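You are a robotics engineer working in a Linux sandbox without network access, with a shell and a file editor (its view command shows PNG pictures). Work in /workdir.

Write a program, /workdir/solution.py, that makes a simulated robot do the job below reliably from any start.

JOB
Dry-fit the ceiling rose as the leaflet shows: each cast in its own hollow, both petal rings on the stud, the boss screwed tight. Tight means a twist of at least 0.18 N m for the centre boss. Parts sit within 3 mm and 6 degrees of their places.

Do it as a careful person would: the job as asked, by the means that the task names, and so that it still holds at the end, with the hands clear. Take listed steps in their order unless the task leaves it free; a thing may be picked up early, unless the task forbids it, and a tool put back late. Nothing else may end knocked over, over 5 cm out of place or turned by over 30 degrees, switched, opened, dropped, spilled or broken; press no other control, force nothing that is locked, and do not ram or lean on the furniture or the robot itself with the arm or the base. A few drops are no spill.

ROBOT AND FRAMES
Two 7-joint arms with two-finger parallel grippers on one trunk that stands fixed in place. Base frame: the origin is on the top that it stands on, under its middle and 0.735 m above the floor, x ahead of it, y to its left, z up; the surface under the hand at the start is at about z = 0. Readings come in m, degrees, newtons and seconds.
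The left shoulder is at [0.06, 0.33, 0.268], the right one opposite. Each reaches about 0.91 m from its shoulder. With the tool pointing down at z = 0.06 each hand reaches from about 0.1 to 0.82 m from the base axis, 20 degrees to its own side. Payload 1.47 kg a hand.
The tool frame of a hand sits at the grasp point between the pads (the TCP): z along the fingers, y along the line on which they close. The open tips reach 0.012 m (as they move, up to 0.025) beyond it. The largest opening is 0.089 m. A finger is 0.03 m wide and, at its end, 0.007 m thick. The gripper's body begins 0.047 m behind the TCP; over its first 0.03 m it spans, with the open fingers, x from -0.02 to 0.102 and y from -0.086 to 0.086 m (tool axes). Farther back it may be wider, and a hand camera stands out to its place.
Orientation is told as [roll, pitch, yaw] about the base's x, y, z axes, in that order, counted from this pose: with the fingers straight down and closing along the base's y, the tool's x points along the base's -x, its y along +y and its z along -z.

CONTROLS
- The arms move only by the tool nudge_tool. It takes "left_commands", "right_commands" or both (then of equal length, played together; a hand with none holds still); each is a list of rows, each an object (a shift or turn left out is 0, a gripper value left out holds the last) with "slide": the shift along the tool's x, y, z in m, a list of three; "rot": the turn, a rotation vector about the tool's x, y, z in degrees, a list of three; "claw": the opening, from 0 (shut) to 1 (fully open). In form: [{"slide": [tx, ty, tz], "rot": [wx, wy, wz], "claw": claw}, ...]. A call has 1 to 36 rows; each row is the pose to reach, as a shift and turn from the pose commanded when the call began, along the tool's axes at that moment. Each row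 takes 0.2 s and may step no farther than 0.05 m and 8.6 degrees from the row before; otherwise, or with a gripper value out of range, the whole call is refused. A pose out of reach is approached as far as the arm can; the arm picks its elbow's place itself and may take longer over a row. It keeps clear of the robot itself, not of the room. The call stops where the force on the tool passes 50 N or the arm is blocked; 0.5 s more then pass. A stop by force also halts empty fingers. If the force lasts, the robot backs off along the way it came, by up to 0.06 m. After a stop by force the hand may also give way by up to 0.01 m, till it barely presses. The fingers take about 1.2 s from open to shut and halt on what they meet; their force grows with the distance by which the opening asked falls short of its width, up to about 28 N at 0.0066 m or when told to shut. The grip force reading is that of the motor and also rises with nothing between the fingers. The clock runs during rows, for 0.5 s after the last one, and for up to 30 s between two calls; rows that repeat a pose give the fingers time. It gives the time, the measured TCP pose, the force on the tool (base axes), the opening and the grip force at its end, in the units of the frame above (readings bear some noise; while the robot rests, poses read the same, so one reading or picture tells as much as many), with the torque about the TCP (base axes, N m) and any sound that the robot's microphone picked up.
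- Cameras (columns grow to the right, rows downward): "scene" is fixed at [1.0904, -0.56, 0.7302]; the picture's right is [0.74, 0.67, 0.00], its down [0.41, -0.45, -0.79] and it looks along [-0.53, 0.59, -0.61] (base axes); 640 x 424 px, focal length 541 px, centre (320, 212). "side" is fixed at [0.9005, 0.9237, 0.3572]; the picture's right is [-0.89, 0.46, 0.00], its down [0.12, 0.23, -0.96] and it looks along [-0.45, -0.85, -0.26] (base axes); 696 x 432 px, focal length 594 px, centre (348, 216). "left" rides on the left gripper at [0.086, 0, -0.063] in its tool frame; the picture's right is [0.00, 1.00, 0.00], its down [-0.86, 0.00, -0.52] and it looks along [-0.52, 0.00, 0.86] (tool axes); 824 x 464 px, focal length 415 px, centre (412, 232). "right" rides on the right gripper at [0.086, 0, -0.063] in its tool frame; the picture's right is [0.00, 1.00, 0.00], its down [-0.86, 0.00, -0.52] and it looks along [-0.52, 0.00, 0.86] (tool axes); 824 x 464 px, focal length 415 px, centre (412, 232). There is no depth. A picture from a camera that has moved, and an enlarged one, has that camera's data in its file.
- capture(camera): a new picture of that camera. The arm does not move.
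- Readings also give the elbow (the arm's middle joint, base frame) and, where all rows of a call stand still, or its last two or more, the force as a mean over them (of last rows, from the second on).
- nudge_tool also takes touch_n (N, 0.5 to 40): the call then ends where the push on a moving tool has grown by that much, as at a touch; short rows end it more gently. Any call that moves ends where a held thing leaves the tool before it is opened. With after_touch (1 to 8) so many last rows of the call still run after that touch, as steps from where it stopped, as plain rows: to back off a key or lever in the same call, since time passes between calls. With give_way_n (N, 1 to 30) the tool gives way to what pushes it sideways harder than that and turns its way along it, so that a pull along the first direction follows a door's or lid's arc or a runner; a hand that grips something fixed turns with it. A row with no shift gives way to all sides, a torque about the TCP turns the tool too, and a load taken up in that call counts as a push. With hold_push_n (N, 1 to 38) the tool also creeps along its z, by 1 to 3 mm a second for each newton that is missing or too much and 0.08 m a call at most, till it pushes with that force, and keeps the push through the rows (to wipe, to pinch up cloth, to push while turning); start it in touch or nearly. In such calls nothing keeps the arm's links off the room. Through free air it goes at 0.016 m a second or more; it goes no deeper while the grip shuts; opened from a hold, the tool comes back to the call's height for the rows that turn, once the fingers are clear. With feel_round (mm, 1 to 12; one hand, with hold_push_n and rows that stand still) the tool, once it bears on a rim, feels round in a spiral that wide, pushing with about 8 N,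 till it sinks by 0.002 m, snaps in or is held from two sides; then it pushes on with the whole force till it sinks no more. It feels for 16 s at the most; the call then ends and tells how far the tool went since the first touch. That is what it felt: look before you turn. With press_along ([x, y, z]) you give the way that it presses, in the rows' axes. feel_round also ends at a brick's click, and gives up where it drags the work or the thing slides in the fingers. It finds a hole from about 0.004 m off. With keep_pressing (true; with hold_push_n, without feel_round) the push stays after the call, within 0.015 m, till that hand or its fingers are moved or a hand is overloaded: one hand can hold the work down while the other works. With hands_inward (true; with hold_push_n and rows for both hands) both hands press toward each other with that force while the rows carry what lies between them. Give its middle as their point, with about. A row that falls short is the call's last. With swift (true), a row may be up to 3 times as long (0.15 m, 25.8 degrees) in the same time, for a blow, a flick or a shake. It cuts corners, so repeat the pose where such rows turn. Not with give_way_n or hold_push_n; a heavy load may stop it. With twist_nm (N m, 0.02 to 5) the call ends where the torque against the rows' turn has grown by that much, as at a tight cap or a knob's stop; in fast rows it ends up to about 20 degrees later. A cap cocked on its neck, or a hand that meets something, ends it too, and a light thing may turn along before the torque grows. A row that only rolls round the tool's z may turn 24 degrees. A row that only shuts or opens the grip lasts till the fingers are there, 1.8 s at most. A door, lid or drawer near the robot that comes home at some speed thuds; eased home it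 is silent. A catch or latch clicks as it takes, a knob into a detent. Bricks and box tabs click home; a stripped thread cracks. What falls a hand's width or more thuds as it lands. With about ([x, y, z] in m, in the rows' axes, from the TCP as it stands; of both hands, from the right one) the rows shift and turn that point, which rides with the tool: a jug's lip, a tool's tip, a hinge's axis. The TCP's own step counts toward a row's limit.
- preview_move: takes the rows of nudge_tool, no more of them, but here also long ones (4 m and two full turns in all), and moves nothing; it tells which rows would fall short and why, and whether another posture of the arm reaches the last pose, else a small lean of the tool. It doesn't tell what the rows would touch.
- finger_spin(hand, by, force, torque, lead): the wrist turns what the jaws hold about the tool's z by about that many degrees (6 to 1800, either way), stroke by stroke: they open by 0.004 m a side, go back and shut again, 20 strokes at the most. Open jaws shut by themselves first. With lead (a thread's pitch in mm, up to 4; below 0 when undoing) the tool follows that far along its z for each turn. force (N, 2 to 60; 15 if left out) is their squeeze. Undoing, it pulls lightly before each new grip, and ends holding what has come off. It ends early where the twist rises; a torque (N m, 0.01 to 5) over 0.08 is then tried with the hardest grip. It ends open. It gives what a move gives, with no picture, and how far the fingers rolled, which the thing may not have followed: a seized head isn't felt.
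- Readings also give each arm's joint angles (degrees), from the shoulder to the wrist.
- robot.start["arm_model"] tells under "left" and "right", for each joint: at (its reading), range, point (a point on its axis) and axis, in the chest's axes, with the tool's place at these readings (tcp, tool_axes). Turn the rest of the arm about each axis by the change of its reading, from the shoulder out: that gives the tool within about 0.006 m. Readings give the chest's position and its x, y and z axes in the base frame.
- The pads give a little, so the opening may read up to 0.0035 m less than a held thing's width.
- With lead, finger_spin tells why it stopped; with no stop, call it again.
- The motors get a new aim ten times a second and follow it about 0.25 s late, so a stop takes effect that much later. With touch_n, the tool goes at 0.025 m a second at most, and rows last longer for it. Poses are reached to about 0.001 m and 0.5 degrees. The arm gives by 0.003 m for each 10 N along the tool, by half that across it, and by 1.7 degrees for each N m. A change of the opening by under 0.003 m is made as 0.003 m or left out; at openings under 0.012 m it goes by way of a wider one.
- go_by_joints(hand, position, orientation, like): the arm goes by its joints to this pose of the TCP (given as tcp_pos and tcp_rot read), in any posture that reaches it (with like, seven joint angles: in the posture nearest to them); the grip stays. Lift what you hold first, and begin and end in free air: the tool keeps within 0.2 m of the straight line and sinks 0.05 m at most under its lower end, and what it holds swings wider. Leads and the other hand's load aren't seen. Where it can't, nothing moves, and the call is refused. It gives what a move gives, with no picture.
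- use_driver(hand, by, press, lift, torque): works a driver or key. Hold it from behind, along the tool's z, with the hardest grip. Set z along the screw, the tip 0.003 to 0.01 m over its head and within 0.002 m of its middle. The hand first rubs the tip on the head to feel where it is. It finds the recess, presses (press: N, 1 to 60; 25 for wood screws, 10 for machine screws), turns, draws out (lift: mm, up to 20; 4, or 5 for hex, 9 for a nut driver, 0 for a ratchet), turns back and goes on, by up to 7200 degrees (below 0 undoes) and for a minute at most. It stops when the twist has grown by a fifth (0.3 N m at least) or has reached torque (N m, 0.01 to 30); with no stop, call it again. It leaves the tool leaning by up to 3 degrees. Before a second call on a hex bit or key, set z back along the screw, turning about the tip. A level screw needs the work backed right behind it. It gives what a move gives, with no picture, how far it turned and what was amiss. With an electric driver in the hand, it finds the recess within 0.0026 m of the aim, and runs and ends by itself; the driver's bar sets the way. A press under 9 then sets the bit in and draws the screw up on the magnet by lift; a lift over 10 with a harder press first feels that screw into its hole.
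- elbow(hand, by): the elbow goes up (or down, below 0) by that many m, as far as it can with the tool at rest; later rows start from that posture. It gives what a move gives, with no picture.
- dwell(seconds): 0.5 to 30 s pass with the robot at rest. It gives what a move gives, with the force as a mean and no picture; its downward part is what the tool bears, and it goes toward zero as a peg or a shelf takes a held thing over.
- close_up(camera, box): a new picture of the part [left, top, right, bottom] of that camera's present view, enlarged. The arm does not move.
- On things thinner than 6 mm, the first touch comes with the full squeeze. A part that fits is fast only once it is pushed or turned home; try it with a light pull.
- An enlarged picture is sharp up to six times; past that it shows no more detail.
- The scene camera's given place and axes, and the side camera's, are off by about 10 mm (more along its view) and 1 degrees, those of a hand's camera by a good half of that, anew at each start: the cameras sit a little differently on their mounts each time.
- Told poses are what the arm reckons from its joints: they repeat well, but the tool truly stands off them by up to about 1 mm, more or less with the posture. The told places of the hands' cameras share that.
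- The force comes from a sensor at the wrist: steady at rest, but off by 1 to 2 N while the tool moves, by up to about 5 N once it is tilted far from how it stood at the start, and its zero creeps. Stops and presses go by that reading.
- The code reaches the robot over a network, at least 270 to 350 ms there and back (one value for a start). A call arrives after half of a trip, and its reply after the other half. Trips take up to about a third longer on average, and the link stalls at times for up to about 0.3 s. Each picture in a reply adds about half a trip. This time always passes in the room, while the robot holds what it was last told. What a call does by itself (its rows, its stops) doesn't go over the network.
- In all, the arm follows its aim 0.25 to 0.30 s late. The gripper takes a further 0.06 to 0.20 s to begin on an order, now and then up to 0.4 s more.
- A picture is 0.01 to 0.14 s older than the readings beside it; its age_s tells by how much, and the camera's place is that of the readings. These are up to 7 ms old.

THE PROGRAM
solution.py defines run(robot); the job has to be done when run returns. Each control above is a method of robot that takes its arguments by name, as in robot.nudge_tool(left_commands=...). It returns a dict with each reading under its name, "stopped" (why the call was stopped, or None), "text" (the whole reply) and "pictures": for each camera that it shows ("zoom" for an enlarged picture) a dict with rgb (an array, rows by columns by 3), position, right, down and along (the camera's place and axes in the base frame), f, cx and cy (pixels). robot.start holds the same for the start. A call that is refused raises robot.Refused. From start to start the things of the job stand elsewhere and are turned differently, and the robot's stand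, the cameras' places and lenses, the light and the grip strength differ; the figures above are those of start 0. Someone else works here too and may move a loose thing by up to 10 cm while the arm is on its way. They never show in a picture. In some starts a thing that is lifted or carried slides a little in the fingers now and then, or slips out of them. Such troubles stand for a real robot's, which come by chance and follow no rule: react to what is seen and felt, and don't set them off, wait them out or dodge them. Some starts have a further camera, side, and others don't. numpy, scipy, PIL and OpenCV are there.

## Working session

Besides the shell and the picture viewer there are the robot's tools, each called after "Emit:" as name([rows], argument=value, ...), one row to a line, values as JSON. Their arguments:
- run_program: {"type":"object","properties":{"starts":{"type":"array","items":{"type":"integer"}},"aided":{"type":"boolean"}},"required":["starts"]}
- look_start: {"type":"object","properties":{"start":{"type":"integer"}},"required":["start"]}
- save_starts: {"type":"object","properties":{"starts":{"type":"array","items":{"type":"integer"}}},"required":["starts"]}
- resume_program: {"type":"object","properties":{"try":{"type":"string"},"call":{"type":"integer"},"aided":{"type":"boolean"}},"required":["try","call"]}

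Start 0 reads:
time: 0.0
left_tcp_pos: [0.4156, 0.4878, 0.2861]
left_tcp_rot: [0.0, 0.0, 0.0]
left_force: [0.0, 0.0, 0.0]
left_wrist_torque: [0.0, 0.0, 0.0]
left_opening: 0.0887
left_grip_force: 0.2
left_joint angles: [-63.4, -21.4, 33.9, 124.7, 12.2, 73.6, 145.2]
left_elbow: [0.057, 0.2579, 0.5571]
right_tcp_pos: [0.3884, 0.0504, 0.3565]
right_tcp_rot: [0.0, 0.0, 0.1]
right_force: [0.0, 0.0, 0.0]
right_wrist_torque: [0.0, 0.0, 0.0]
right_opening: 0.0887
right_grip_force: 0.0
right_joint angles: [45.0, 5.2, 4.5, 89.6, -0.4, 85.2, -130.5]
right_elbow: [0.1129, -0.2709, 0.555]
chest position: [-0.0001, -0.0002, 0.2678]
chest axes: [[1.0, 0.0004, 0.0], [-0.0004, 1.0, 0.0], [0.0, 0.0, 1.0]]
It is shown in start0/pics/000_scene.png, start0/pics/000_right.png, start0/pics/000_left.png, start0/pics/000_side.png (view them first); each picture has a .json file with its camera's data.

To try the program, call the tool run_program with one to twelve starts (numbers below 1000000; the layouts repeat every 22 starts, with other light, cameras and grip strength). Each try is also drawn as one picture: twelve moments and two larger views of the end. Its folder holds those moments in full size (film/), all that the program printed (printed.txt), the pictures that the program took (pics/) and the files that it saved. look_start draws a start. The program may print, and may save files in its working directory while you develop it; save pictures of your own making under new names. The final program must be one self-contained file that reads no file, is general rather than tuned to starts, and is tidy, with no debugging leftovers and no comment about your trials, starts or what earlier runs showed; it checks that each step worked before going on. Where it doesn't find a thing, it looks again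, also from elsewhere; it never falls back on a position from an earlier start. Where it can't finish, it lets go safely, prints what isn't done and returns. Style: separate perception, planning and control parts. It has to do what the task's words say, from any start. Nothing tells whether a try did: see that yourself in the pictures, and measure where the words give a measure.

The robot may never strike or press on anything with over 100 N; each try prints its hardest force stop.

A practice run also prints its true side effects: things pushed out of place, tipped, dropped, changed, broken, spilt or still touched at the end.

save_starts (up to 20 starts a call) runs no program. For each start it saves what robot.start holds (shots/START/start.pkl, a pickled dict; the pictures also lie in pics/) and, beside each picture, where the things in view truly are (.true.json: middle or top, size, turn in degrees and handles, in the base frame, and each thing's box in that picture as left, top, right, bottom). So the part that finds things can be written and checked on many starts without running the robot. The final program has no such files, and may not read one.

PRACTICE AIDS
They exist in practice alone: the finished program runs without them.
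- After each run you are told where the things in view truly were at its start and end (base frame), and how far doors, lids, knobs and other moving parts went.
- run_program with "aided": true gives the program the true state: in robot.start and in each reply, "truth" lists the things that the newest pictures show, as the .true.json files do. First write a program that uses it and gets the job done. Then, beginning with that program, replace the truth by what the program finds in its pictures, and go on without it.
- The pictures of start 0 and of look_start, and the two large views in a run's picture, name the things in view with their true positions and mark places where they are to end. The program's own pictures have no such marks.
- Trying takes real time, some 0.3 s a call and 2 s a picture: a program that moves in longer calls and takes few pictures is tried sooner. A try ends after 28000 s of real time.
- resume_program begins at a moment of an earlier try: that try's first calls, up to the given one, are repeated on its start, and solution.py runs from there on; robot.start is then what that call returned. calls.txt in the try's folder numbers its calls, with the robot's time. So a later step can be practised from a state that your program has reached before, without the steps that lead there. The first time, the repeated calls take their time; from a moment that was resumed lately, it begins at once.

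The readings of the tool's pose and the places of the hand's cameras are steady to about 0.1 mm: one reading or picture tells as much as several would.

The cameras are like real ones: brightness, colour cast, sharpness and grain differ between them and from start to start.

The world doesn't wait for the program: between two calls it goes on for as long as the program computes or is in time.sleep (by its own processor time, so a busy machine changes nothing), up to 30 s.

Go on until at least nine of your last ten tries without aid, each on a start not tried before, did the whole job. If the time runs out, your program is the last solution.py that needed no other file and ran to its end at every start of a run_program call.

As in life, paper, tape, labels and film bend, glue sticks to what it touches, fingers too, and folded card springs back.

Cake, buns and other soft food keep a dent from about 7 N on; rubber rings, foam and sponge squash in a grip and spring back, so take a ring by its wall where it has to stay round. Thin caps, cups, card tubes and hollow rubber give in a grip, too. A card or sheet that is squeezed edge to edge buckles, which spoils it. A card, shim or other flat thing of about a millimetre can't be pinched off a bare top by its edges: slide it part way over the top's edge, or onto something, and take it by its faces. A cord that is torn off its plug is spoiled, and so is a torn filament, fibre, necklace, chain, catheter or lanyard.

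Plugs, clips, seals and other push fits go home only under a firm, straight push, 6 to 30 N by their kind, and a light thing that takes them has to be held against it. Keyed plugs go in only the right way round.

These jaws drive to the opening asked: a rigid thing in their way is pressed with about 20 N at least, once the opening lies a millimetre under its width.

```bash
cd /workdir; ls -laR . | head -50; cat start0/pics/*.json; nproc; free -g; python3 -c "import cv2, scipy, numpy; print(cv2.__version__, scipy.__version__, numpy.__version__)"
```

```text
.:
total 16
drwxr-xr-x  4 agent agent 4096 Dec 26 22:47 .
drwxr-xr-x 22 root  root  4096 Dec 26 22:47 ..
drwxr-xr-x  2 agent agent 4096 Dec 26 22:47 pics
drwxr-xr-x  3 agent agent 4096 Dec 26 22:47 start0

./pics:
total 8
drwxr-xr-x 2 agent agent 4096 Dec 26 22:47 .
drwxr-xr-x 4 agent agent 4096 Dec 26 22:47 ..

./start0:
total 12
drwxr-xr-x 3 agent agent 4096 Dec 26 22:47 .
drwxr-xr-x 4 agent agent 4096 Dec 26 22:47 ..
drwxr-xr-x 2 agent agent 4096 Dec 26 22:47 pics

./start0/pics:
total 2004
drwxr-xr-x 2 agent agent   4096 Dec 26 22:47 .
drwxr-xr-x 3 agent agent   4096 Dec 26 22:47 ..
-rw-r--r-- 1 agent agent    191 Jan  1  1970 000_left.json
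-rw-r--r-- 1 agent agent 506302 Jan  1  1970 000_left.png
-rw-r--r-- 1 agent agent    194 Jan  1  1970 000_right.json
-rw-r--r-- 1 agent agent 575838 Jan  1  1970 000_right.png
-rw-r--r-- 1 agent agent    194 Jan  1  1970 000_scene.json
-rw-r--r-- 1 agent agent 484313 Jan  1  1970 000_scene.png
-rw-r--r-- 1 agent agent    197 Jan  1  1970 000_side.json
-rw-r--r-- 1 agent agent 453259 Jan  1  1970 000_side.png
{"position": [0.3294, 0.487, 0.3491], "right": [-0.0004, 1.0, 0.0], "down": [0.8557, 0.0003, 0.5176], "along": [0.5176, 0.0002, -0.8557], "f": 415.0, "cx": 412.0, "cy": 232.0, "age_s": 0.018}{"position": [0.3021, 0.0497, 0.4198], "right": [-0.0005, 1.0, -0.0006], "down": [0.856, 0.0008, 0.5171], "along": [0.5171, -0.0002, -0.856], "f": 415.0, "cx": 412.0, "cy": 232.0, "age_s": 0.03}{"position": [1.0904, -0.56, 0.7302], "right": [0.7443, 0.6678, 0.0], "down": [0.4061, -0.4526, -0.7939], "along": [-0.5301, 0.5909, -0.6081], "f": 540.7, "cx": 320.0, "cy": 212.0, "age_s": 0.1}{"position": [0.9005, 0.9237, 0.3572], "right": [-0.8866, 0.4626, 0.0], "down": [0.1224, 0.2347, -0.9643], "along": [-0.4461, -0.855, -0.2647], "f": 593.5, "cx": 348.0, "cy": 216.0, "age_s": 0.066}2
               total        used        free      shared  buff/cache   available
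Mem:               3           0           3           0           0           3
Swap:              0           0           0
4.12.0 1.16.1 2.3.5
```

View /workdir/start0/pics/000_scene.png

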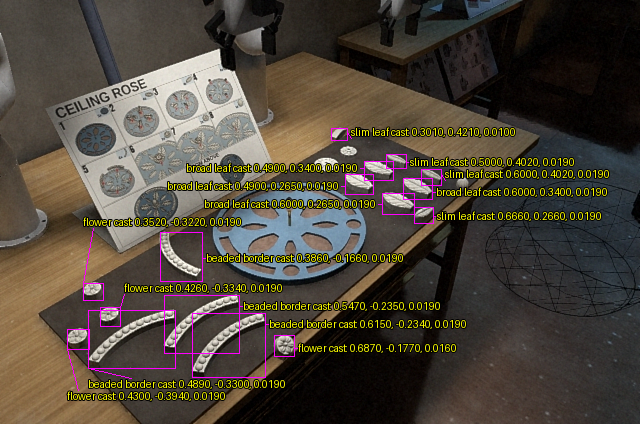

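View /workdir/start0/pics/000_right.png

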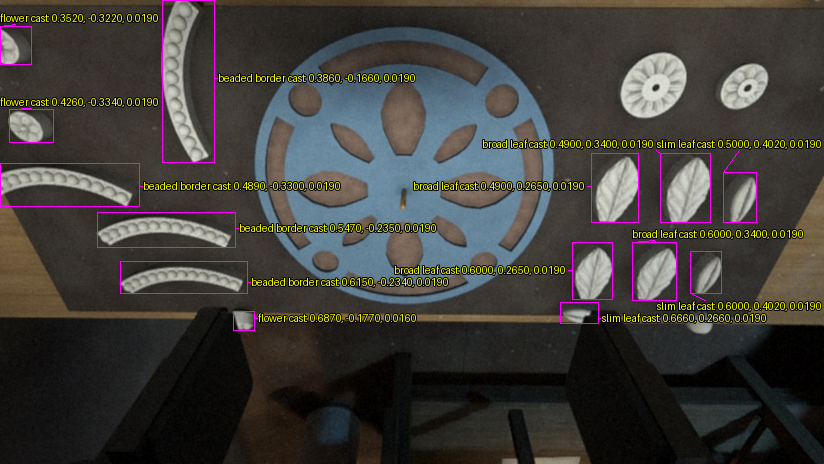

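View /workdir/start0/pics/000_left.png

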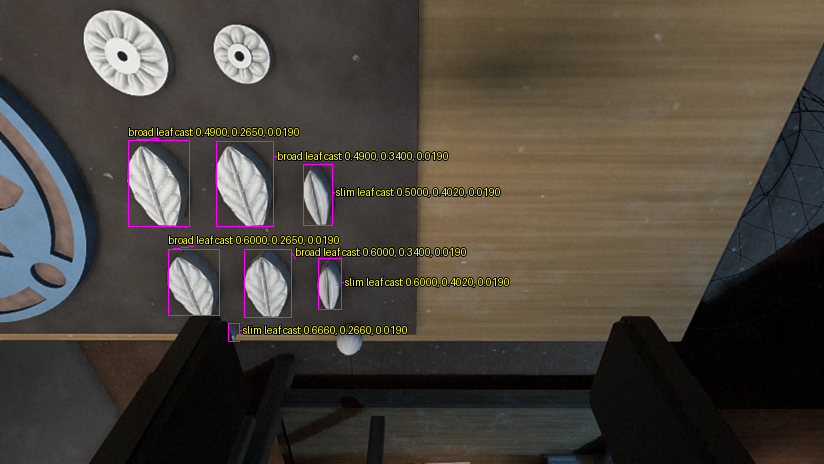

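View /workdir/start0/pics/000_side.png

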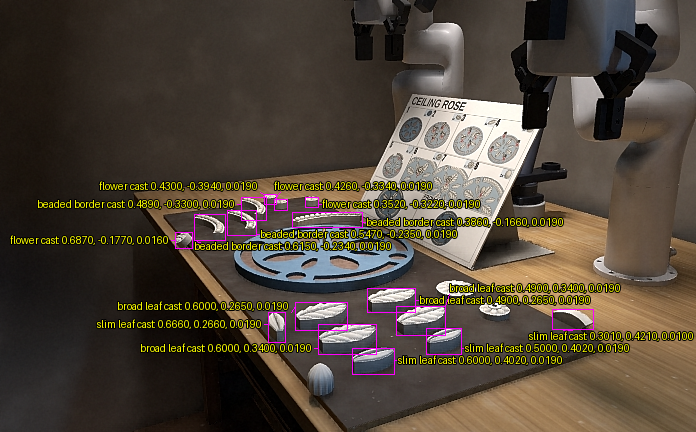

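Emit:
save_starts(starts=[0,1,2,3,4,5,6,7,8,9,10,11,12,13,14,15,16,17,18,19])

```text
shots/0: start.pkl, pics/000_scene.true.json, pics/000_right.true.json, pics/000_left.true.json, pics/000_side.true.json
shots/1: start.pkl, pics/000_scene.true.json, pics/000_right.true.json, pics/000_left.true.json, pics/000_side.true.json
shots/2: start.pkl, pics/000_scene.true.json, pics/000_right.true.json, pics/000_left.true.json, pics/000_side.true.json
shots/3: start.pkl, pics/000_scene.true.json, pics/000_right.true.json, pics/000_left.true.json, pics/000_side.true.json
shots/4: start.pkl, pics/000_scene.true.json, pics/000_right.true.json, pics/000_left.true.json, pics/000_side.true.json
shots/5: start.pkl, pics/000_scene.true.json, pics/000_right.true.json, pics/000_left.true.json, pics/000_side.true.json
shots/6: start.pkl, pics/000_scene.true.json, pics/000_right.true.json, pics/000_left.true.json, pics/000_side.true.json
shots/7: start.pkl, pics/000_scene.true.json, pics/000_right.true.json, pics/000_left.true.json, pics/000_side.true.json
shots/8: start.pkl, pics/000_scene.true.json, pics/000_right.true.json, pics/000_left.true.json, pics/000_side.true.json
shots/9: start.pkl, pics/000_scene.true.json, pics/000_right.true.json, pics/000_left.true.json, pics/000_side.true.json
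shots/10: start.pkl, pics/000_scene.true.json, pics/000_right.true.json, pics/000_left.true.json, pics/000_side.true.json
shots/11: start.pkl, pics/000_scene.true.json, pics/000_right.true.json, pics/000_left.true.json, pics/000_side.true.json
shots/12: start.pkl, pics/000_scene.true.json, pics/000_right.true.json, pics/000_left.true.json, pics/000_side.true.json
shots/13: start.pkl, pics/000_scene.true.json, pics/000_right.true.json, pics/000_left.true.json, pics/000_side.true.json
shots/14: start.pkl, pics/000_scene.true.json, pics/000_right.true.json, pics/000_left.true.json, pics/000_side.true.json
shots/15: start.pkl, pics/000_scene.true.json, pics/000_right.true.json, pics/000_left.true.json, pics/000_side.true.json
shots/16: start.pkl, pics/000_scene.true.json, pics/000_right.true.json, pics/000_left.true.json, pics/000_side.true.json
shots/17: start.pkl, pics/000_scene.true.json, pics/000_right.true.json, pics/000_left.true.json, pics/000_side.true.json
shots/18: start.pkl, pics/000_scene.true.json, pics/000_right.true.json, pics/000_left.true.json, pics/000_side.true.json
shots/19: start.pkl, pics/000_scene.true.json, pics/000_right.true.json, pics/000_left.true.json, pics/000_side.true.json
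```

Emit:
save_starts(starts=[20,21,22,23])

```text
shots/20: start.pkl, pics/000_scene.true.json, pics/000_right.true.json, pics/000_left.true.json, pics/000_side.true.json
shots/21: start.pkl, pics/000_scene.true.json, pics/000_right.true.json, pics/000_left.true.json, pics/000_side.true.json
shots/22: start.pkl, pics/000_scene.true.json, pics/000_right.true.json, pics/000_left.true.json, pics/000_side.true.json
shots/23: start.pkl, pics/000_scene.true.json, pics/000_right.true.json, pics/000_left.true.json, pics/000_side.true.json
```

```bash
cd /workdir; ls -la shots/0 shots/0/pics; cat shots/0/pics/000_scene.true.json; echo; python3 -c "
import pickle
d=pickle.load(open('shots/0/start.pkl','rb'))
for k,v in d.items():
    if k=='pictures':
        for c,p in v.items(): print(c,{a:(b if a!='rgb' else b.shape) for a,b in p.items()})
    else: print(k,v)
"
```

```text
shots/0:
total 3936
drwxr-xr-x  3 agent agent    4096 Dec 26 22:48 .
drwxr-xr-x 26 agent agent    4096 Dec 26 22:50 ..
drwxr-xr-x  2 agent agent    4096 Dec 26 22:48 pics
-rw-r--r--  1 agent agent 4015094 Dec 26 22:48 start.pkl

shots/0/pics:
total 2032
drwxr-xr-x 2 agent agent   4096 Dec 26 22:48 .
drwxr-xr-x 3 agent agent   4096 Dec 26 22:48 ..
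-rw-r--r-- 1 agent agent    191 Jan  1  1970 000_left.json
-rw-r--r-- 1 agent agent 521432 Jan  1  1970 000_left.png
-rw-r--r-- 1 agent agent   2572 Jan  1  1970 000_left.true.json
-rw-r--r-- 1 agent agent    194 Jan  1  1970 000_right.json
-rw-r--r-- 1 agent agent 585214 Jan  1  1970 000_right.png
-rw-r--r-- 1 agent agent   2762 Jan  1  1970 000_right.true.json
-rw-r--r-- 1 agent agent    194 Jan  1  1970 000_scene.json
-rw-r--r-- 1 agent agent 480921 Jan  1  1970 000_scene.png
-rw-r--r-- 1 agent agent   2829 Jan  1  1970 000_scene.true.json
-rw-r--r-- 1 agent agent    197 Jan  1  1970 000_side.json
-rw-r--r-- 1 agent agent 446188 Jan  1  1970 000_side.png
-rw-r--r-- 1 agent agent   2833 Jan  1  1970 000_side.true.json
{"time_s": 0.0, "things": [{"name": "broad leaf cast", "centre": [0.6, 0.265, 0.019], "size": [0.074, 0.042, 0.021], "yaw": -177.0, "tilt": 0, "foot_top_z": [0.009, 0.03], "box": [382, 193, 414, 214]}, {"name": "slim leaf cast", "centre": [0.6, 0.402, 0.019], "size": [0.052, 0.021, 0.021], "yaw": 177.0, "tilt": 0, "foot_top_z": [0.009, 0.03], "box": [421, 169, 441, 185]}, {"name": "flower cast", "centre": [0.687, -0.177, 0.016], "size": [0.03, 0.03, 0.019], "yaw": 166.0, "tilt": 35, "foot_top_z": [-0.002, 0.034], "box": [274, 335, 294, 356]}, {"name": "beaded border cast", "centre": [0.615, -0.234, 0.019], "size": [0.036, 0.153, 0.02], "yaw": -178.0, "tilt": 0, "foot_top_z": [0.009, 0.029], "box": [192, 313, 265, 377]}, {"name": "broad leaf cast", "centre": [0.6, 0.34, 0.019], "size": [0.074, 0.042, 0.021], "yaw": 176.0, "tilt": 0, "foot_top_z": [0.009, 0.03], "box": [403, 178, 432, 199]}, {"name": "slim leaf cast", "centre": [0.301, 0.421, 0.01], "size": [0.052, 0.021, 0.021], "yaw": 97.0, "tilt": 90, "foot_top_z": [-0.002, 0.023], "box": [331, 128, 347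, 140]}, {"name": "flower cast", "centre": [0.426, -0.334, 0.019], "size": [0.03, 0.03, 0.019], "yaw": -93.0, "tilt": 0, "foot_top_z": [0.009, 0.028], "box": [100, 307, 120, 326]}, {"name": "beaded border cast", "centre": [0.547, -0.235, 0.019], "size": [0.036, 0.153, 0.02], "yaw": 179.0, "tilt": 0, "foot_top_z": [0.009, 0.029], "box": [164, 295, 239, 353]}, {"name": "broad leaf cast", "centre": [0.49, 0.265, 0.019], "size": [0.074, 0.042, 0.021], "yaw": 178.0, "tilt": 0, "foot_top_z": [0.009, 0.03], "box": [345, 174, 373, 194]}, {"name": "slim leaf cast", "centre": [0.5, 0.402, 0.019], "size": [0.052, 0.021, 0.021], "yaw": -176.0, "tilt": 0, "foot_top_z": [0.009, 0.03], "box": [386, 154, 406, 168]}, {"name": "flower cast", "centre": [0.352, -0.322, 0.019], "size": [0.03, 0.03, 0.019], "yaw": 99.0, "tilt": 0, "foot_top_z": [0.009, 0.028], "box": [83, 283, 103, 300]}, {"name": "beaded border cast", "centre": [0.489, -0.33, 0.019], "size": [0.036, 0.153, 0.02], "yaw": 175.0, "tilt": 0, "foot_top_z": [0.009, 0.029], "box": [88, 310, 175, 368]}, {"name": "broad leaf cast", "centre": [0.49, 0.34, 0.019], "size": [0.074, 0.042, 0.021], "yaw": -175.0, "tilt": 0, "foot_top_z": [0.009, 0.03], "box": [364, 161, 393, 180]}, {"name": "slim leaf cast", "centre": [0.666, 0.266, 0.019], "size": [0.052, 0.021, 0.021], "yaw": -102.0, "tilt": 0, "foot_top_z": [0.009, 0.03], "box": [414, 207, 433, 223]}, {"name": "flower cast", "centre": [0.43, -0.394, 0.019], "size": [0.03, 0.03, 0.019], "yaw": -76.0, "tilt": 0, "foot_top_z": [0.009, 0.028], "box": [67, 329, 89, 349]}, {"name": "beaded border cast", "centre": [0.386, -0.166, 0.019], "size": [0.036, 0.153, 0.02], "yaw": -100.0, "tilt": 0, "foot_top_z": [0.009, 0.029], "box": [160, 232, 202, 281]}]}
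stopped None
text time: 0.0
left_tcp_pos: [0.4156, 0.4878, 0.2861]
left_tcp_rot: [0.0, 0.0, 0.0]
left_force: [0.0, 0.0, 0.0]
left_wrist_torque: [0.0, 0.0, 0.0]
left_opening: 0.0887
left_grip_force: 0.2
left_joint angles: [-63.4, -21.4, 33.9, 124.7, 12.2, 73.6, 145.2]
left_elbow: [0.057, 0.2579, 0.5571]
right_tcp_pos: [0.3884, 0.0504, 0.3565]
right_tcp_rot: [0.0, 0.0, 0.1]
right_force: [0.0, 0.0, 0.0]
right_wrist_torque: [0.0, 0.0, 0.0]
right_opening: 0.0887
right_grip_force: 0.0
right_joint angles: [45.0, 5.2, 4.5, 89.6, -0.4, 85.2, -130.5]
right_elbow: [0.1129, -0.2709, 0.555]
chest position: [-0.0001, -0.0002, 0.2678]
chest axes: [[1.0, 0.0004, 0.0], [-0.0004, 1.0, 0.0], [0.0, 0.0, 1.0]]
time 0.0
left_tcp_pos [0.4156, 0.4878, 0.2861]
left_tcp_rot [0.0, 0.0, 0.0]
left_force [0.0, 0.0, 0.0]
left_wrist_torque [0.0, 0.0, 0.0]
left_opening 0.0887
left_grip_force 0.2
left_joint angles [-63.4, -21.4, 33.9, 124.7, 12.2, 73.6, 145.2]
left_elbow [0.057, 0.2579, 0.5571]
right_tcp_pos [0.3884, 0.0504, 0.3565]
right_tcp_rot [0.0, 0.0, 0.1]
right_force [0.0, 0.0, 0.0]
right_wrist_torque [0.0, 0.0, 0.0]
right_opening 0.0887
right_grip_force 0.0
right_joint angles [45.0, 5.2, 4.5, 89.6, -0.4, 85.2, -130.5]
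right_elbow [0.1129, -0.2709, 0.555]
chest position [-0.0001, -0.0002, 0.2678]
chest axes [[1.0, 0.0004, 0.0], [-0.0004, 1.0, 0.0], [0.0, 0.0, 1.0]]
scene {'position': array([ 1.0904, -0.56  ,  0.7302]), 'right': array([0.7443, 0.6678, 0.    ]), 'down': array([ 0.4061, -0.4526, -0.7939]), 'along': array([-0.5301,  0.5909, -0.6081]), 'f': 540.7, 'cx': 320.0, 'cy': 212.0, 'age_s': 0.1, 'rgb': (424, 640, 3)}
right {'position': array([0.3021, 0.0497, 0.4198]), 'right': array([-5.e-04,  1.e+00, -6.e-04]), 'down': array([8.560e-01, 8.000e-04, 5.171e-01]), 'along': array([ 5.171e-01, -2.000e-04, -8.560e-01]), 'f': 415.0, 'cx': 412.0, 'cy': 232.0, 'age_s': 0.03, 'rgb': (464, 824, 3)}
left {'position': array([0.3294, 0.487 , 0.3491]), 'right': array([-4.e-04,  1.e+00,  0.e+00]), 'down': array([8.557e-01, 3.000e-04, 5.176e-01]), 'along': array([ 5.176e-01,  2.000e-04, -8.557e-01]), 'f': 415.0, 'cx': 412.0, 'cy': 232.0, 'age_s': 0.018, 'rgb': (464, 824, 3)}
side {'position': array([0.9005, 0.9237, 0.3572]), 'right': array([-0.8866,  0.4626,  0.    ]), 'down': array([ 0.1224,  0.2347, -0.9643]), 'along': array([-0.4461, -0.855 , -0.2647]), 'f': 593.5, 'cx': 348.0, 'cy': 216.0, 'age_s': 0.066, 'rgb': (432, 696, 3)}
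arm_model {'left': {'at': [-63.42, -21.35, 33.94, 124.68, 12.24, 73.63, 145.19], 'range': [[-175.0, 175.0], [-116.0, 118.0], [-175.0, 175.0], [-3.0, 181.0], [-175.0, 175.0], [-95.0, 178.0], [-175.0, 175.0]], 'point': [[0.06, 0.33, 0.0], [0.06, 0.33, 0.0], [0.0123, 0.2346, 0.2729], [0.0566, 0.2578, 0.2888], [0.3533, 0.4442, 0.265], [0.3533, 0.4442, 0.265], [0.4157, 0.4876, 0.1681]], 'axis': [[0.0, 0.0, -1.0], [-0.8943, 0.4475, 0.0], [0.1629, 0.3256, -0.9314], [-0.5093, 0.8363, 0.2032], [-0.7876, -0.5481, 0.2815], [-0.5712, 0.8208, -0.0002], [-0.0004, 0.0, 1.0]], 'slides': [False, False, False, False, False, False, False], 'tcp': [0.4157, 0.4876, 0.0183], 'tool_axes': [[-1.0, -0.0005, -0.0004], [-0.0005, 1.0, 0.0], [0.0004, 0.0, -1.0]]}, 'right': {'at': [45.03, 5.19, 4.46, 89.65, -0.41, 85.2, -130.54], 'range': [[-175.0, 175.0], [-116.0, 118.0], [-175.0, 175.0], [-3.0, 181.0], [-175.0, 175.0], [-95.0, 178.0], [-175.0, 175.0]], 'point': [[0.06, -0.33, 0.0], [0.06, -0.33, 0.0], [0.0787, -0.3112, 0.2918], [0.1127, -0.2715, 0.2871], [0.339, -0.0073, 0.3355], [0.339, -0.0073, 0.3355], [0.3883, 0.0504, 0.2385]], 'axis': [[0.0, 0.0, 1.0], [-0.7075, 0.7067, 0.0], [0.064, 0.0641, 0.9959], [-0.7601, 0.6498, 0.007], [0.647, 0.7578, -0.0841], [-0.7605, 0.6493, -0.0001], [-0.0003, -0.0005, -1.0]], 'slides': [False, False, False, False, False, False, False], 'tcp': [0.3882, 0.0504, 0.0887], 'tool_axes': [[-1.0, -0.0008, 0.0003], [-0.0008, 1.0, -0.0005], [-0.0003, -0.0005, -1.0]]}}
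```

```bash
cd /workdir; mkdir -p view; cat > mont.py <<'E'
import sys, cv2, numpy as np
def mont(files, cols, out, scale=1.0):
    ims=[cv2.imread(f) if isinstance(f,str) else f for f in files]
    h=max(i.shape[0] for i in ims); w=max(i.shape[1] for i in ims)
    rows=(len(ims)+cols-1)//cols
    M=np.zeros((rows*h,cols*w,3),np.uint8)
    for k,i in enumerate(ims):
        M[k//cols*h:k//cols*h+i.shape[0], k%cols*w:k%cols*w+i.shape[1]]=i
    if scale!=1: M=cv2.resize(M,None,fx=scale,fy=scale,interpolation=cv2.INTER_AREA if scale<1 else cv2.INTER_CUBIC)
    cv2.imwrite(out,M)
if __name__=='__main__':
    mont(sys.argv[4:],int(sys.argv[2]),sys.argv[1],float(sys.argv[3]))
E
python3 mont.py view/a.png 3 1 shots/{0,1,2,3,4,5,6,7,8}/pics/000_scene.png
python3 mont.py view/b.png 3 1 shots/{9,10,11,12,13,14,15,16,17}/pics/000_scene.png
python3 mont.py view/c.png 3 1 shots/{18,19,20,21,22,23}/pics/000_scene.png
```

```text
(no output)
```

View /workdir/view/a.png

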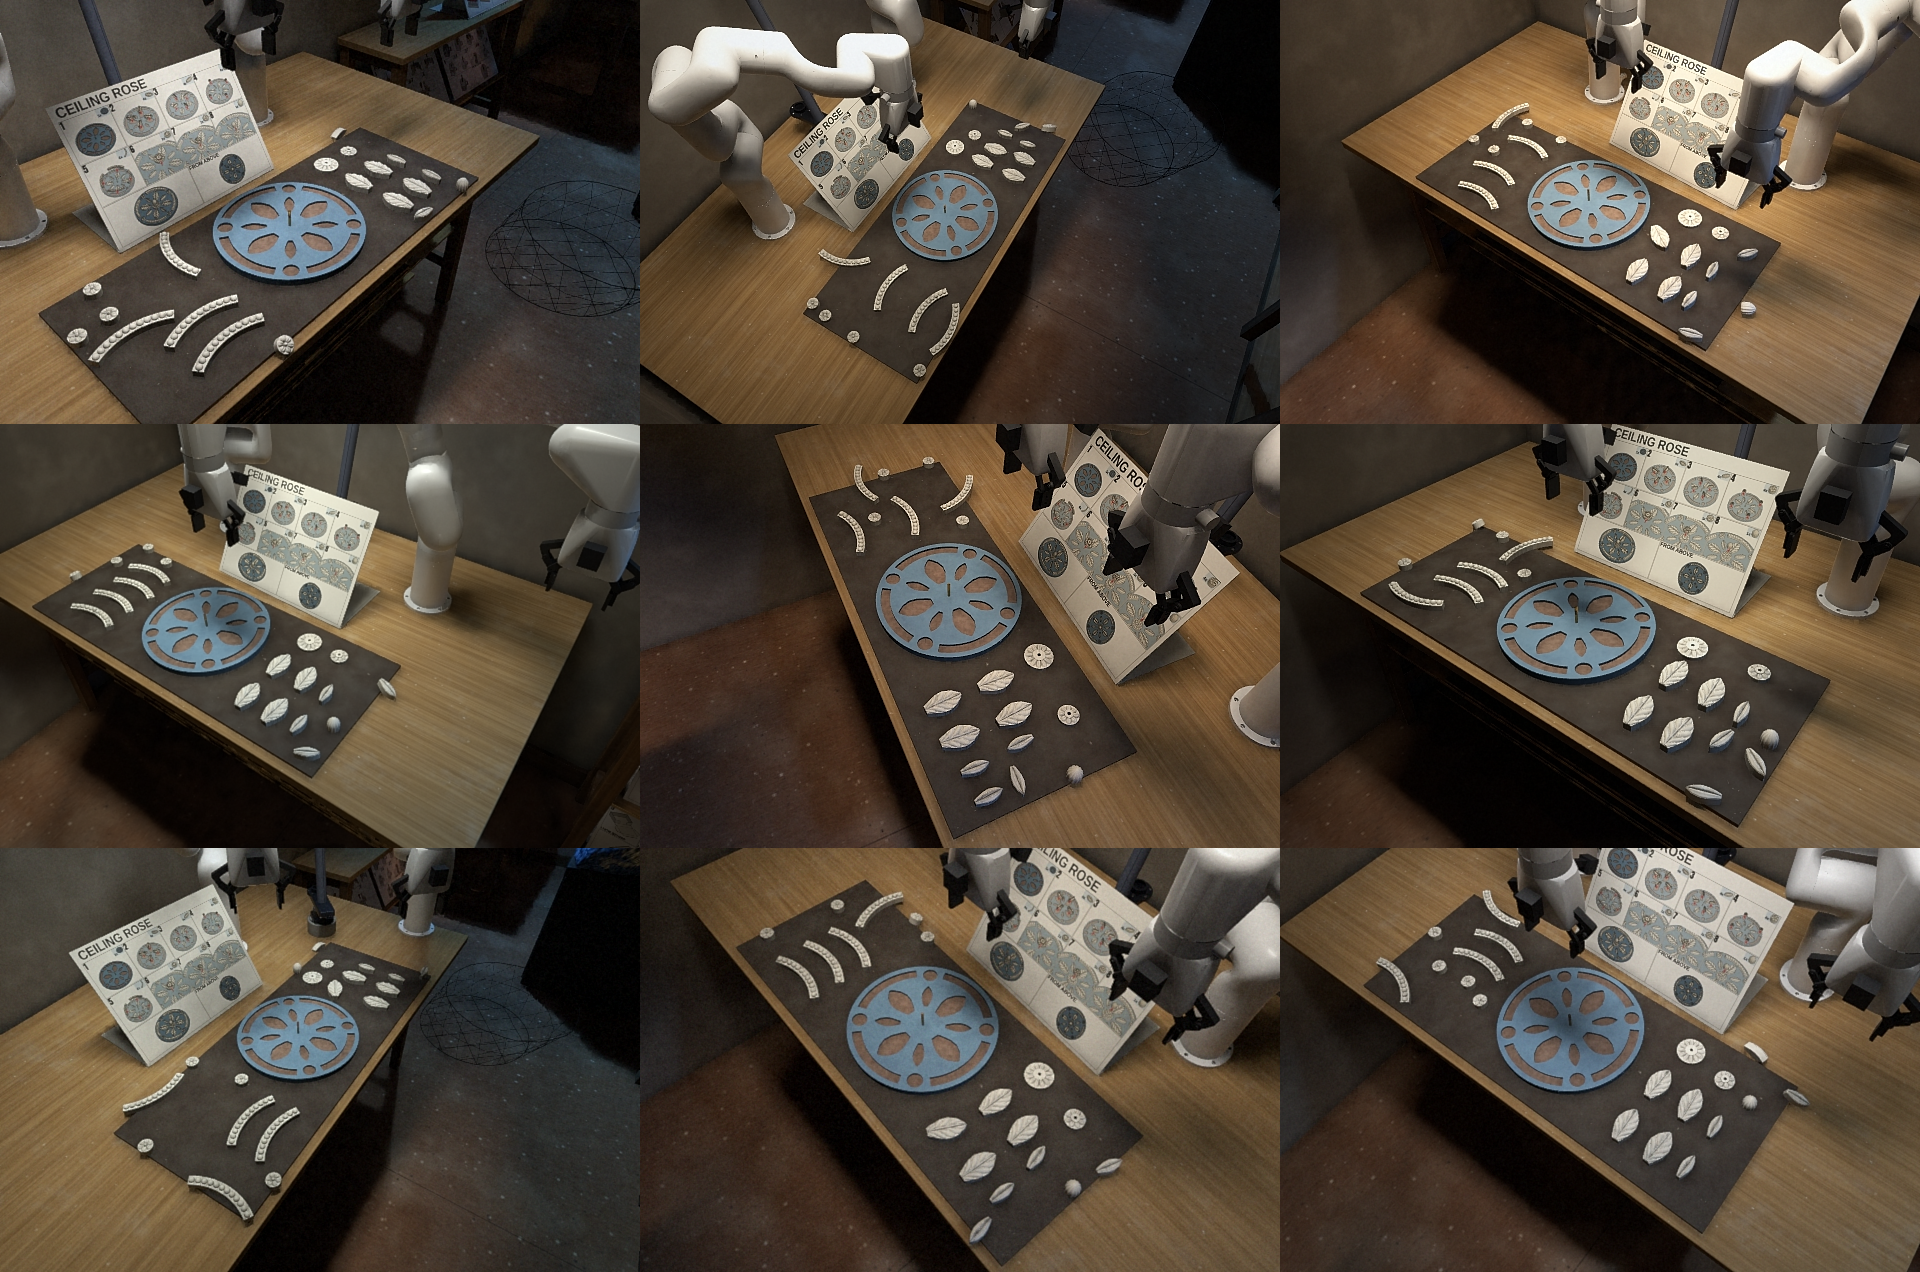

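View /workdir/view/b.png

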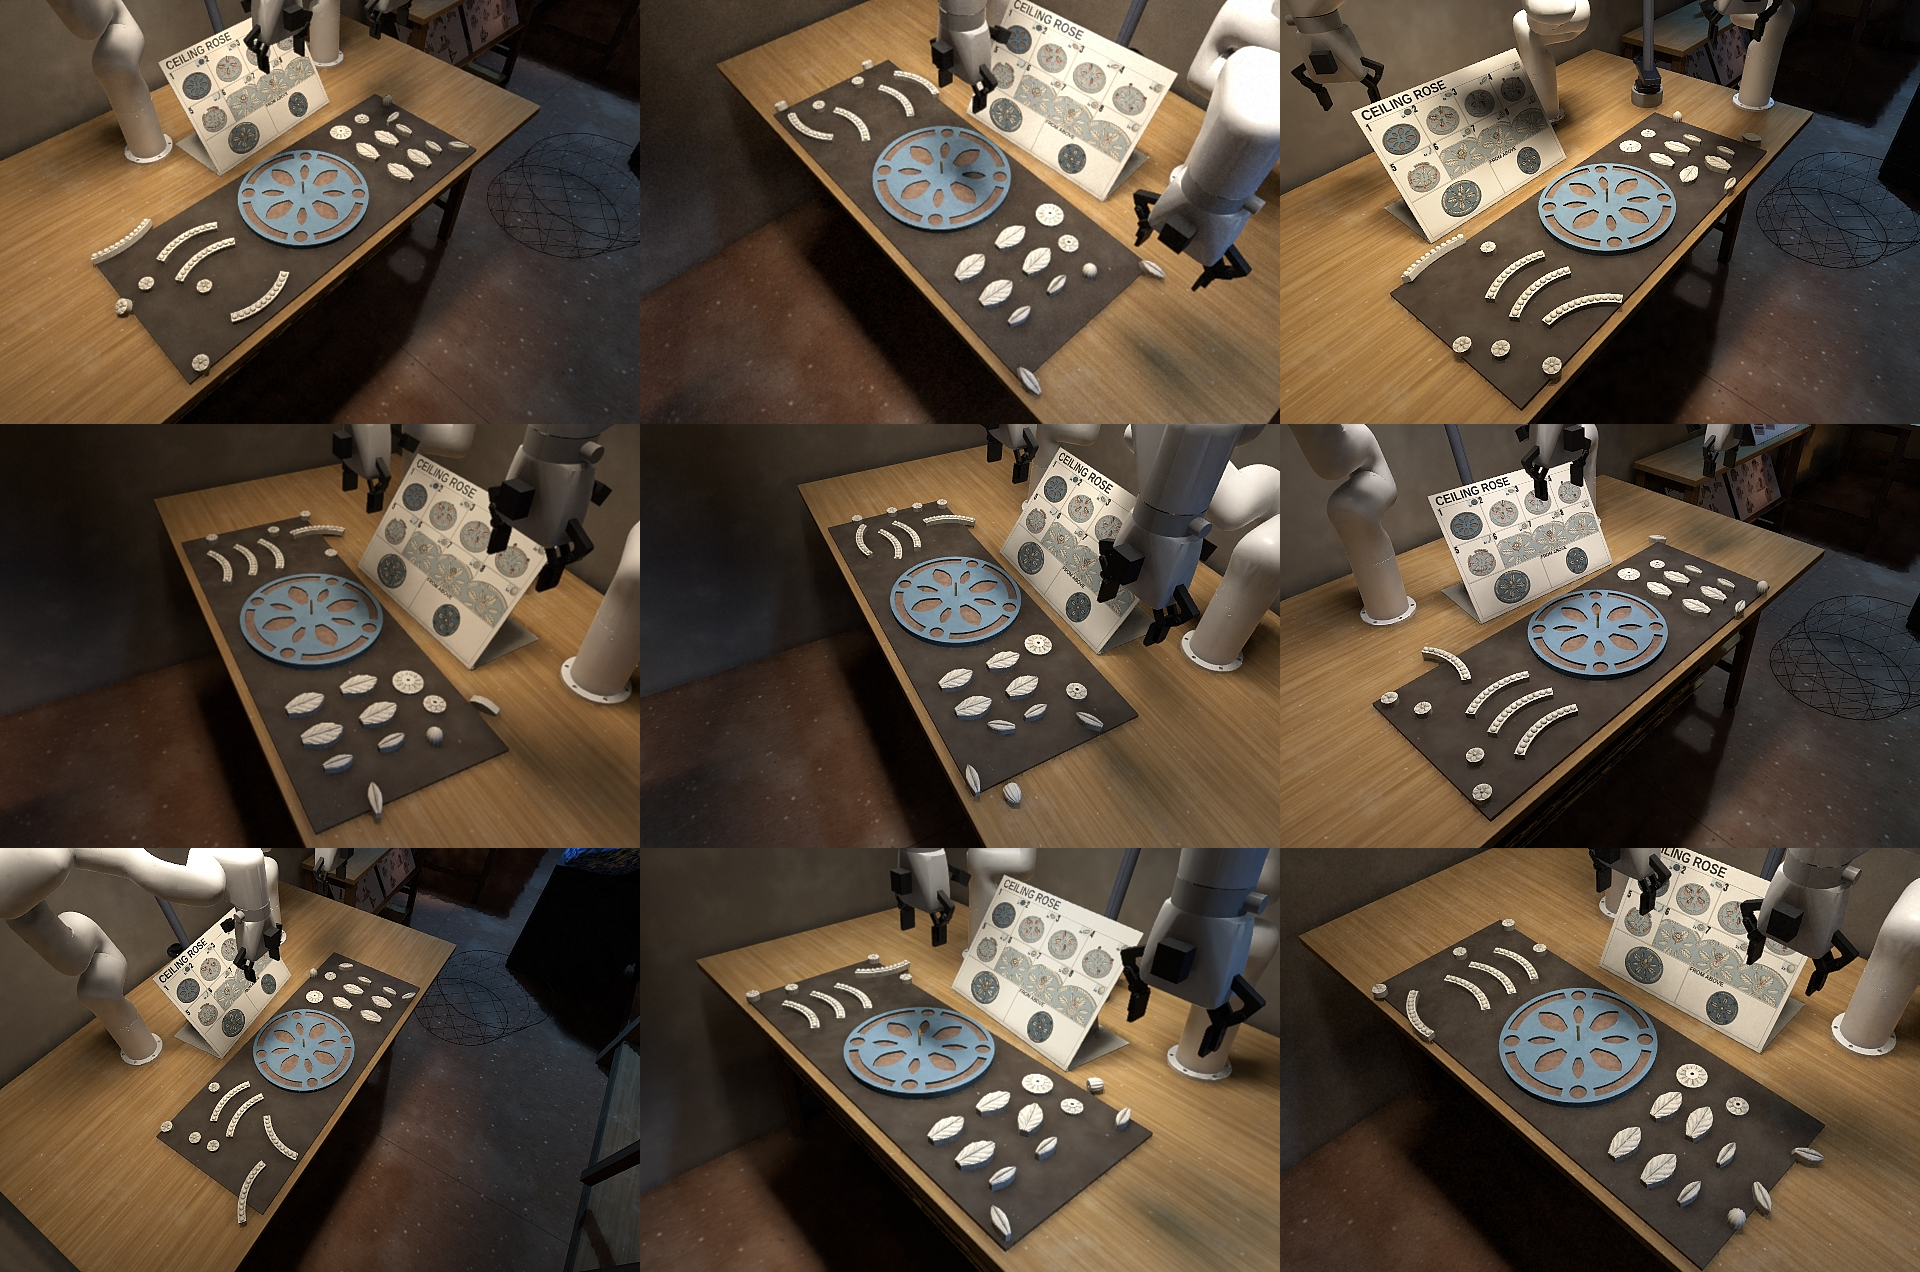

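```bash
cd /workdir; cat > lst.py <<'E'
import json,glob,pickle
for s in range(24):
    T={}
    for f in glob.glob(f'shots/{s}/pics/*.true.json'):
        for t in json.load(open(f))['things']:
            T[(t['name'],tuple(t['centre']))]=t
    d=pickle.load(open(f'shots/{s}/start.pkl','rb'))
    print(s,len(T),list(d['pictures']),d['left_tcp_pos'],d['right_tcp_pos'],d['chest position'])
    for k,t in sorted(T.items()):
        if t['tilt']>0 or abs(t['foot_top_z'][0]-0.009)>0.0015 or 'cast' not in t['name']: print('    ',t['name'],t['centre'],t['yaw'],t['tilt'],t['foot_top_z'])
E
python3 lst.py
```

```text
0 16 ['scene', 'right', 'left', 'side'] [0.4156, 0.4878, 0.2861] [0.3884, 0.0504, 0.3565] [-0.0001, -0.0002, 0.2678]
     flower cast [0.687, -0.177, 0.016] 166.0 35 [-0.002, 0.034]
     slim leaf cast [0.301, 0.421, 0.01] 97.0 90 [-0.002, 0.023]
1 16 ['scene', 'right', 'left', 'side'] [0.4977, 0.4347, 0.283] [0.3861, -0.0692, 0.3182] [-0.0001, 0.0002, 0.2679]
     slim leaf cast [0.613, 0.404, 0.016] 40.0 28 [-0.004, 0.035]
2 16 ['scene', 'right', 'left', 'side'] [0.4745, 0.3227, 0.265] [0.3893, -0.0411, 0.3383] [0.0001, -0.0, 0.268]
3 16 ['scene', 'right', 'left', 'side'] [0.2615, 0.6766, 0.3133] [0.4627, -0.006, 0.2988] [-0.0002, 0.0, 0.2681]
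     flower cast [0.534, -0.52, 0.015] 61.0 26 [-0.003, 0.032]
     slim leaf cast [0.409, 0.403, 0.016] 72.0 15 [-0.001, 0.034]
4 16 ['scene', 'right', 'left', 'side'] [0.3551, 0.1653, 0.3369] [0.3807, -0.0913, 0.3362] [0.0001, 0.0, 0.2678]
5 16 ['scene', 'right', 'left', 'side'] [0.4145, 0.3365, 0.2919] [0.4547, -0.0849, 0.2698] [0.0001, -0.0001, 0.2681]
     flower cast [0.329, -0.517, 0.016] 12.0 36 [-0.003, 0.034]
6 16 ['scene', 'right', 'left', 'side'] [0.4423, 0.1353, 0.2818] [0.4392, -0.2546, 0.3363] [0.0001, 0.0001, 0.268]
     slim leaf cast [0.116, -0.039, 0.01] 126.0 90 [-0.002, 0.023]
7 16 ['scene', 'right', 'left', 'side'] [0.3581, 0.2932, 0.3308] [0.3905, -0.0289, 0.29] [0.0, -0.0001, 0.268]
     flower cast [0.309, -0.317, 0.015] -53.0 25 [-0.003, 0.032]
8 16 ['scene', 'right', 'left', 'side'] [0.3646, 0.437, 0.3155] [0.5009, -0.0153, 0.307] [-0.0, -0.0001, 0.2681]
     slim leaf cast [0.3, 0.332, 0.01] 76.0 90 [-0.002, 0.023]
     slim leaf cast [0.35, 0.449, 0.017] 99.0 17 [-0.001, 0.035]
9 16 ['scene', 'right', 'left', 'side'] [0.4213, 0.1915, 0.2919] [0.3781, -0.1038, 0.3113] [-0.0, -0.0, 0.268]
     beaded border cast [0.311, -0.536, 0.016] 7.0 17 [-0.001, 0.034]
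     flower cast [0.461, -0.618, 0.016] 125.0 32 [-0.004, 0.035]
10 16 ['scene', 'right', 'left', 'side'] [0.4751, 0.4492, 0.2635] [0.4622, -0.0217, 0.2634] [0.0001, -0.0001, 0.268]
     flower cast [0.383, -0.52, 0.015] -167.0 27 [-0.002, 0.032]
     flower cast [0.651, -0.519, 0.015] -63.0 29 [-0.003, 0.033]
     slim leaf cast [0.331, 0.4, 0.017] -74.0 17 [-0.001, 0.035]
     slim leaf cast [0.672, 0.398, 0.018] -90.0 18 [0.0, 0.036]
11 16 ['scene', 'right', 'left', 'side'] [0.3774, 0.1052, 0.332] [0.4122, -0.7076, 0.2517] [-0.0001, 0.0, 0.2679]
     beaded border cast [0.647, -0.559, 0.016] -132.0 24 [-0.002, 0.034]
     slim leaf cast [0.278, 0.243, 0.011] -114.0 130 [-0.005, 0.027]
12 16 ['scene', 'right', 'left', 'side'] [0.3398, 0.3146, 0.3426] [0.3885, -0.0443, 0.2912] [0.0, -0.0001, 0.2682]
     slim leaf cast [0.297, 0.295, 0.01] -62.0 90 [-0.002, 0.023]
13 16 ['scene', 'right', 'left', 'side'] [0.4337, 0.3749, 0.308] [0.3898, -0.0395, 0.3368] [-0.0001, -0.0, 0.2682]
14 16 ['scene', 'right', 'left', 'side'] [0.4588, 0.4323, 0.2524] [0.3869, -0.061, 0.3236] [-0.0001, -0.0001, 0.268]
     slim leaf cast [0.311, 0.397, 0.011] -149.0 0 [0.0, 0.021]
15 16 ['scene', 'right', 'left', 'side'] [0.3762, 0.2693, 0.3581] [0.3854, -0.0713, 0.3027] [0.0002, 0.0, 0.268]
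16 16 ['scene', 'right', 'left', 'side'] [0.4673, 0.4305, 0.3052] [0.455, -0.0852, 0.2585] [-0.0, -0.0002, 0.268]
17 16 ['scene', 'right', 'left', 'side'] [0.3845, 0.2574, 0.3218] [0.3895, -0.042, 0.3141] [-0.0001, 0.0, 0.2679]
     slim leaf cast [0.404, 0.402, 0.016] 124.0 17 [-0.002, 0.035]
18 16 ['scene', 'right', 'left', 'side'] [0.3854, 0.2557, 0.2918] [0.4624, -0.0254, 0.285] [-0.0002, 0.0, 0.2678]
     flower cast [0.687, -0.494, 0.016] 15.0 37 [-0.002, 0.034]
19 16 ['scene', 'right', 'left', 'side'] [0.3708, 0.2771, 0.3544] [0.3876, -0.0573, 0.3547] [-0.0, -0.0, 0.268]
     slim leaf cast [0.287, 0.388, 0.011] 93.0 130 [-0.005, 0.027]
20 16 ['scene', 'right', 'left', 'side'] [0.448, 0.1155, 0.269] [0.4139, -0.7057, 0.2947] [0.0001, 0.0002, 0.2682]
21 16 ['scene', 'right', 'left', 'side'] [0.4565, 0.3581, 0.2786] [0.4622, -0.0113, 0.3278] [-0.0001, -0.0001, 0.2681]
     flower cast [0.549, -0.518, 0.015] -167.0 30 [-0.002, 0.033]
     flower cast [0.688, -0.423, 0.015] -13.0 31 [-0.002, 0.033]
22 16 ['scene', 'right', 'left', 'side'] [0.3807, 0.4094, 0.3028] [0.4885, 0.0502, 0.2654] [0.0001, -0.0, 0.268]
     flower cast [0.687, -0.178, 0.016] 166.0 35 [-0.002, 0.034]
     slim leaf cast [0.301, 0.421, 0.01] 97.0 90 [-0.002, 0.023]
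23 16 ['scene', 'right', 'left', 'side'] [0.4306, 0.3938, 0.327] [0.3889, -0.0417, 0.2933] [-0.0, 0.0, 0.2679]
     slim leaf cast [0.613, 0.404, 0.016] 40.0 28 [-0.004, 0.035]
```

```bash
cd /workdir; cat > solution.py <<'E'
import numpy as np, cv2
def run(robot):
    def z(cam, box, name):
        r=robot.close_up(camera=cam, box=box)
        p=r['pictures']['zoom']
        print(name, p['rgb'].shape, {k:v for k,v in p.items() if k!='rgb'})
        print(r['text'])
        cv2.imwrite(name+'.png', p['rgb'][:,:,::-1])
    z('scene',[40,40,280,260],'z_leaf')
    z('scene',[45,75,165,160],'z_leaf1')
    z('scene',[135,45,255,130],'z_leaf2')
    z('scene',[70,140,190,230],'z_leaf3')
    z('scene',[150,105,275,200],'z_leaf4')
    z('side',[370,85,560,270],'z_leaf5')
    z('side',[260,280,420,410],'z_boss')
    z('side',[420,260,600,350],'z_rings')
    z('side',[220,215,430,300],'z_plate')
    z('right',[240,20,570,310],'z_plate2')
    z('left',[70,0,290,110],'z_rings2')
E
```

```text
(no output)
```

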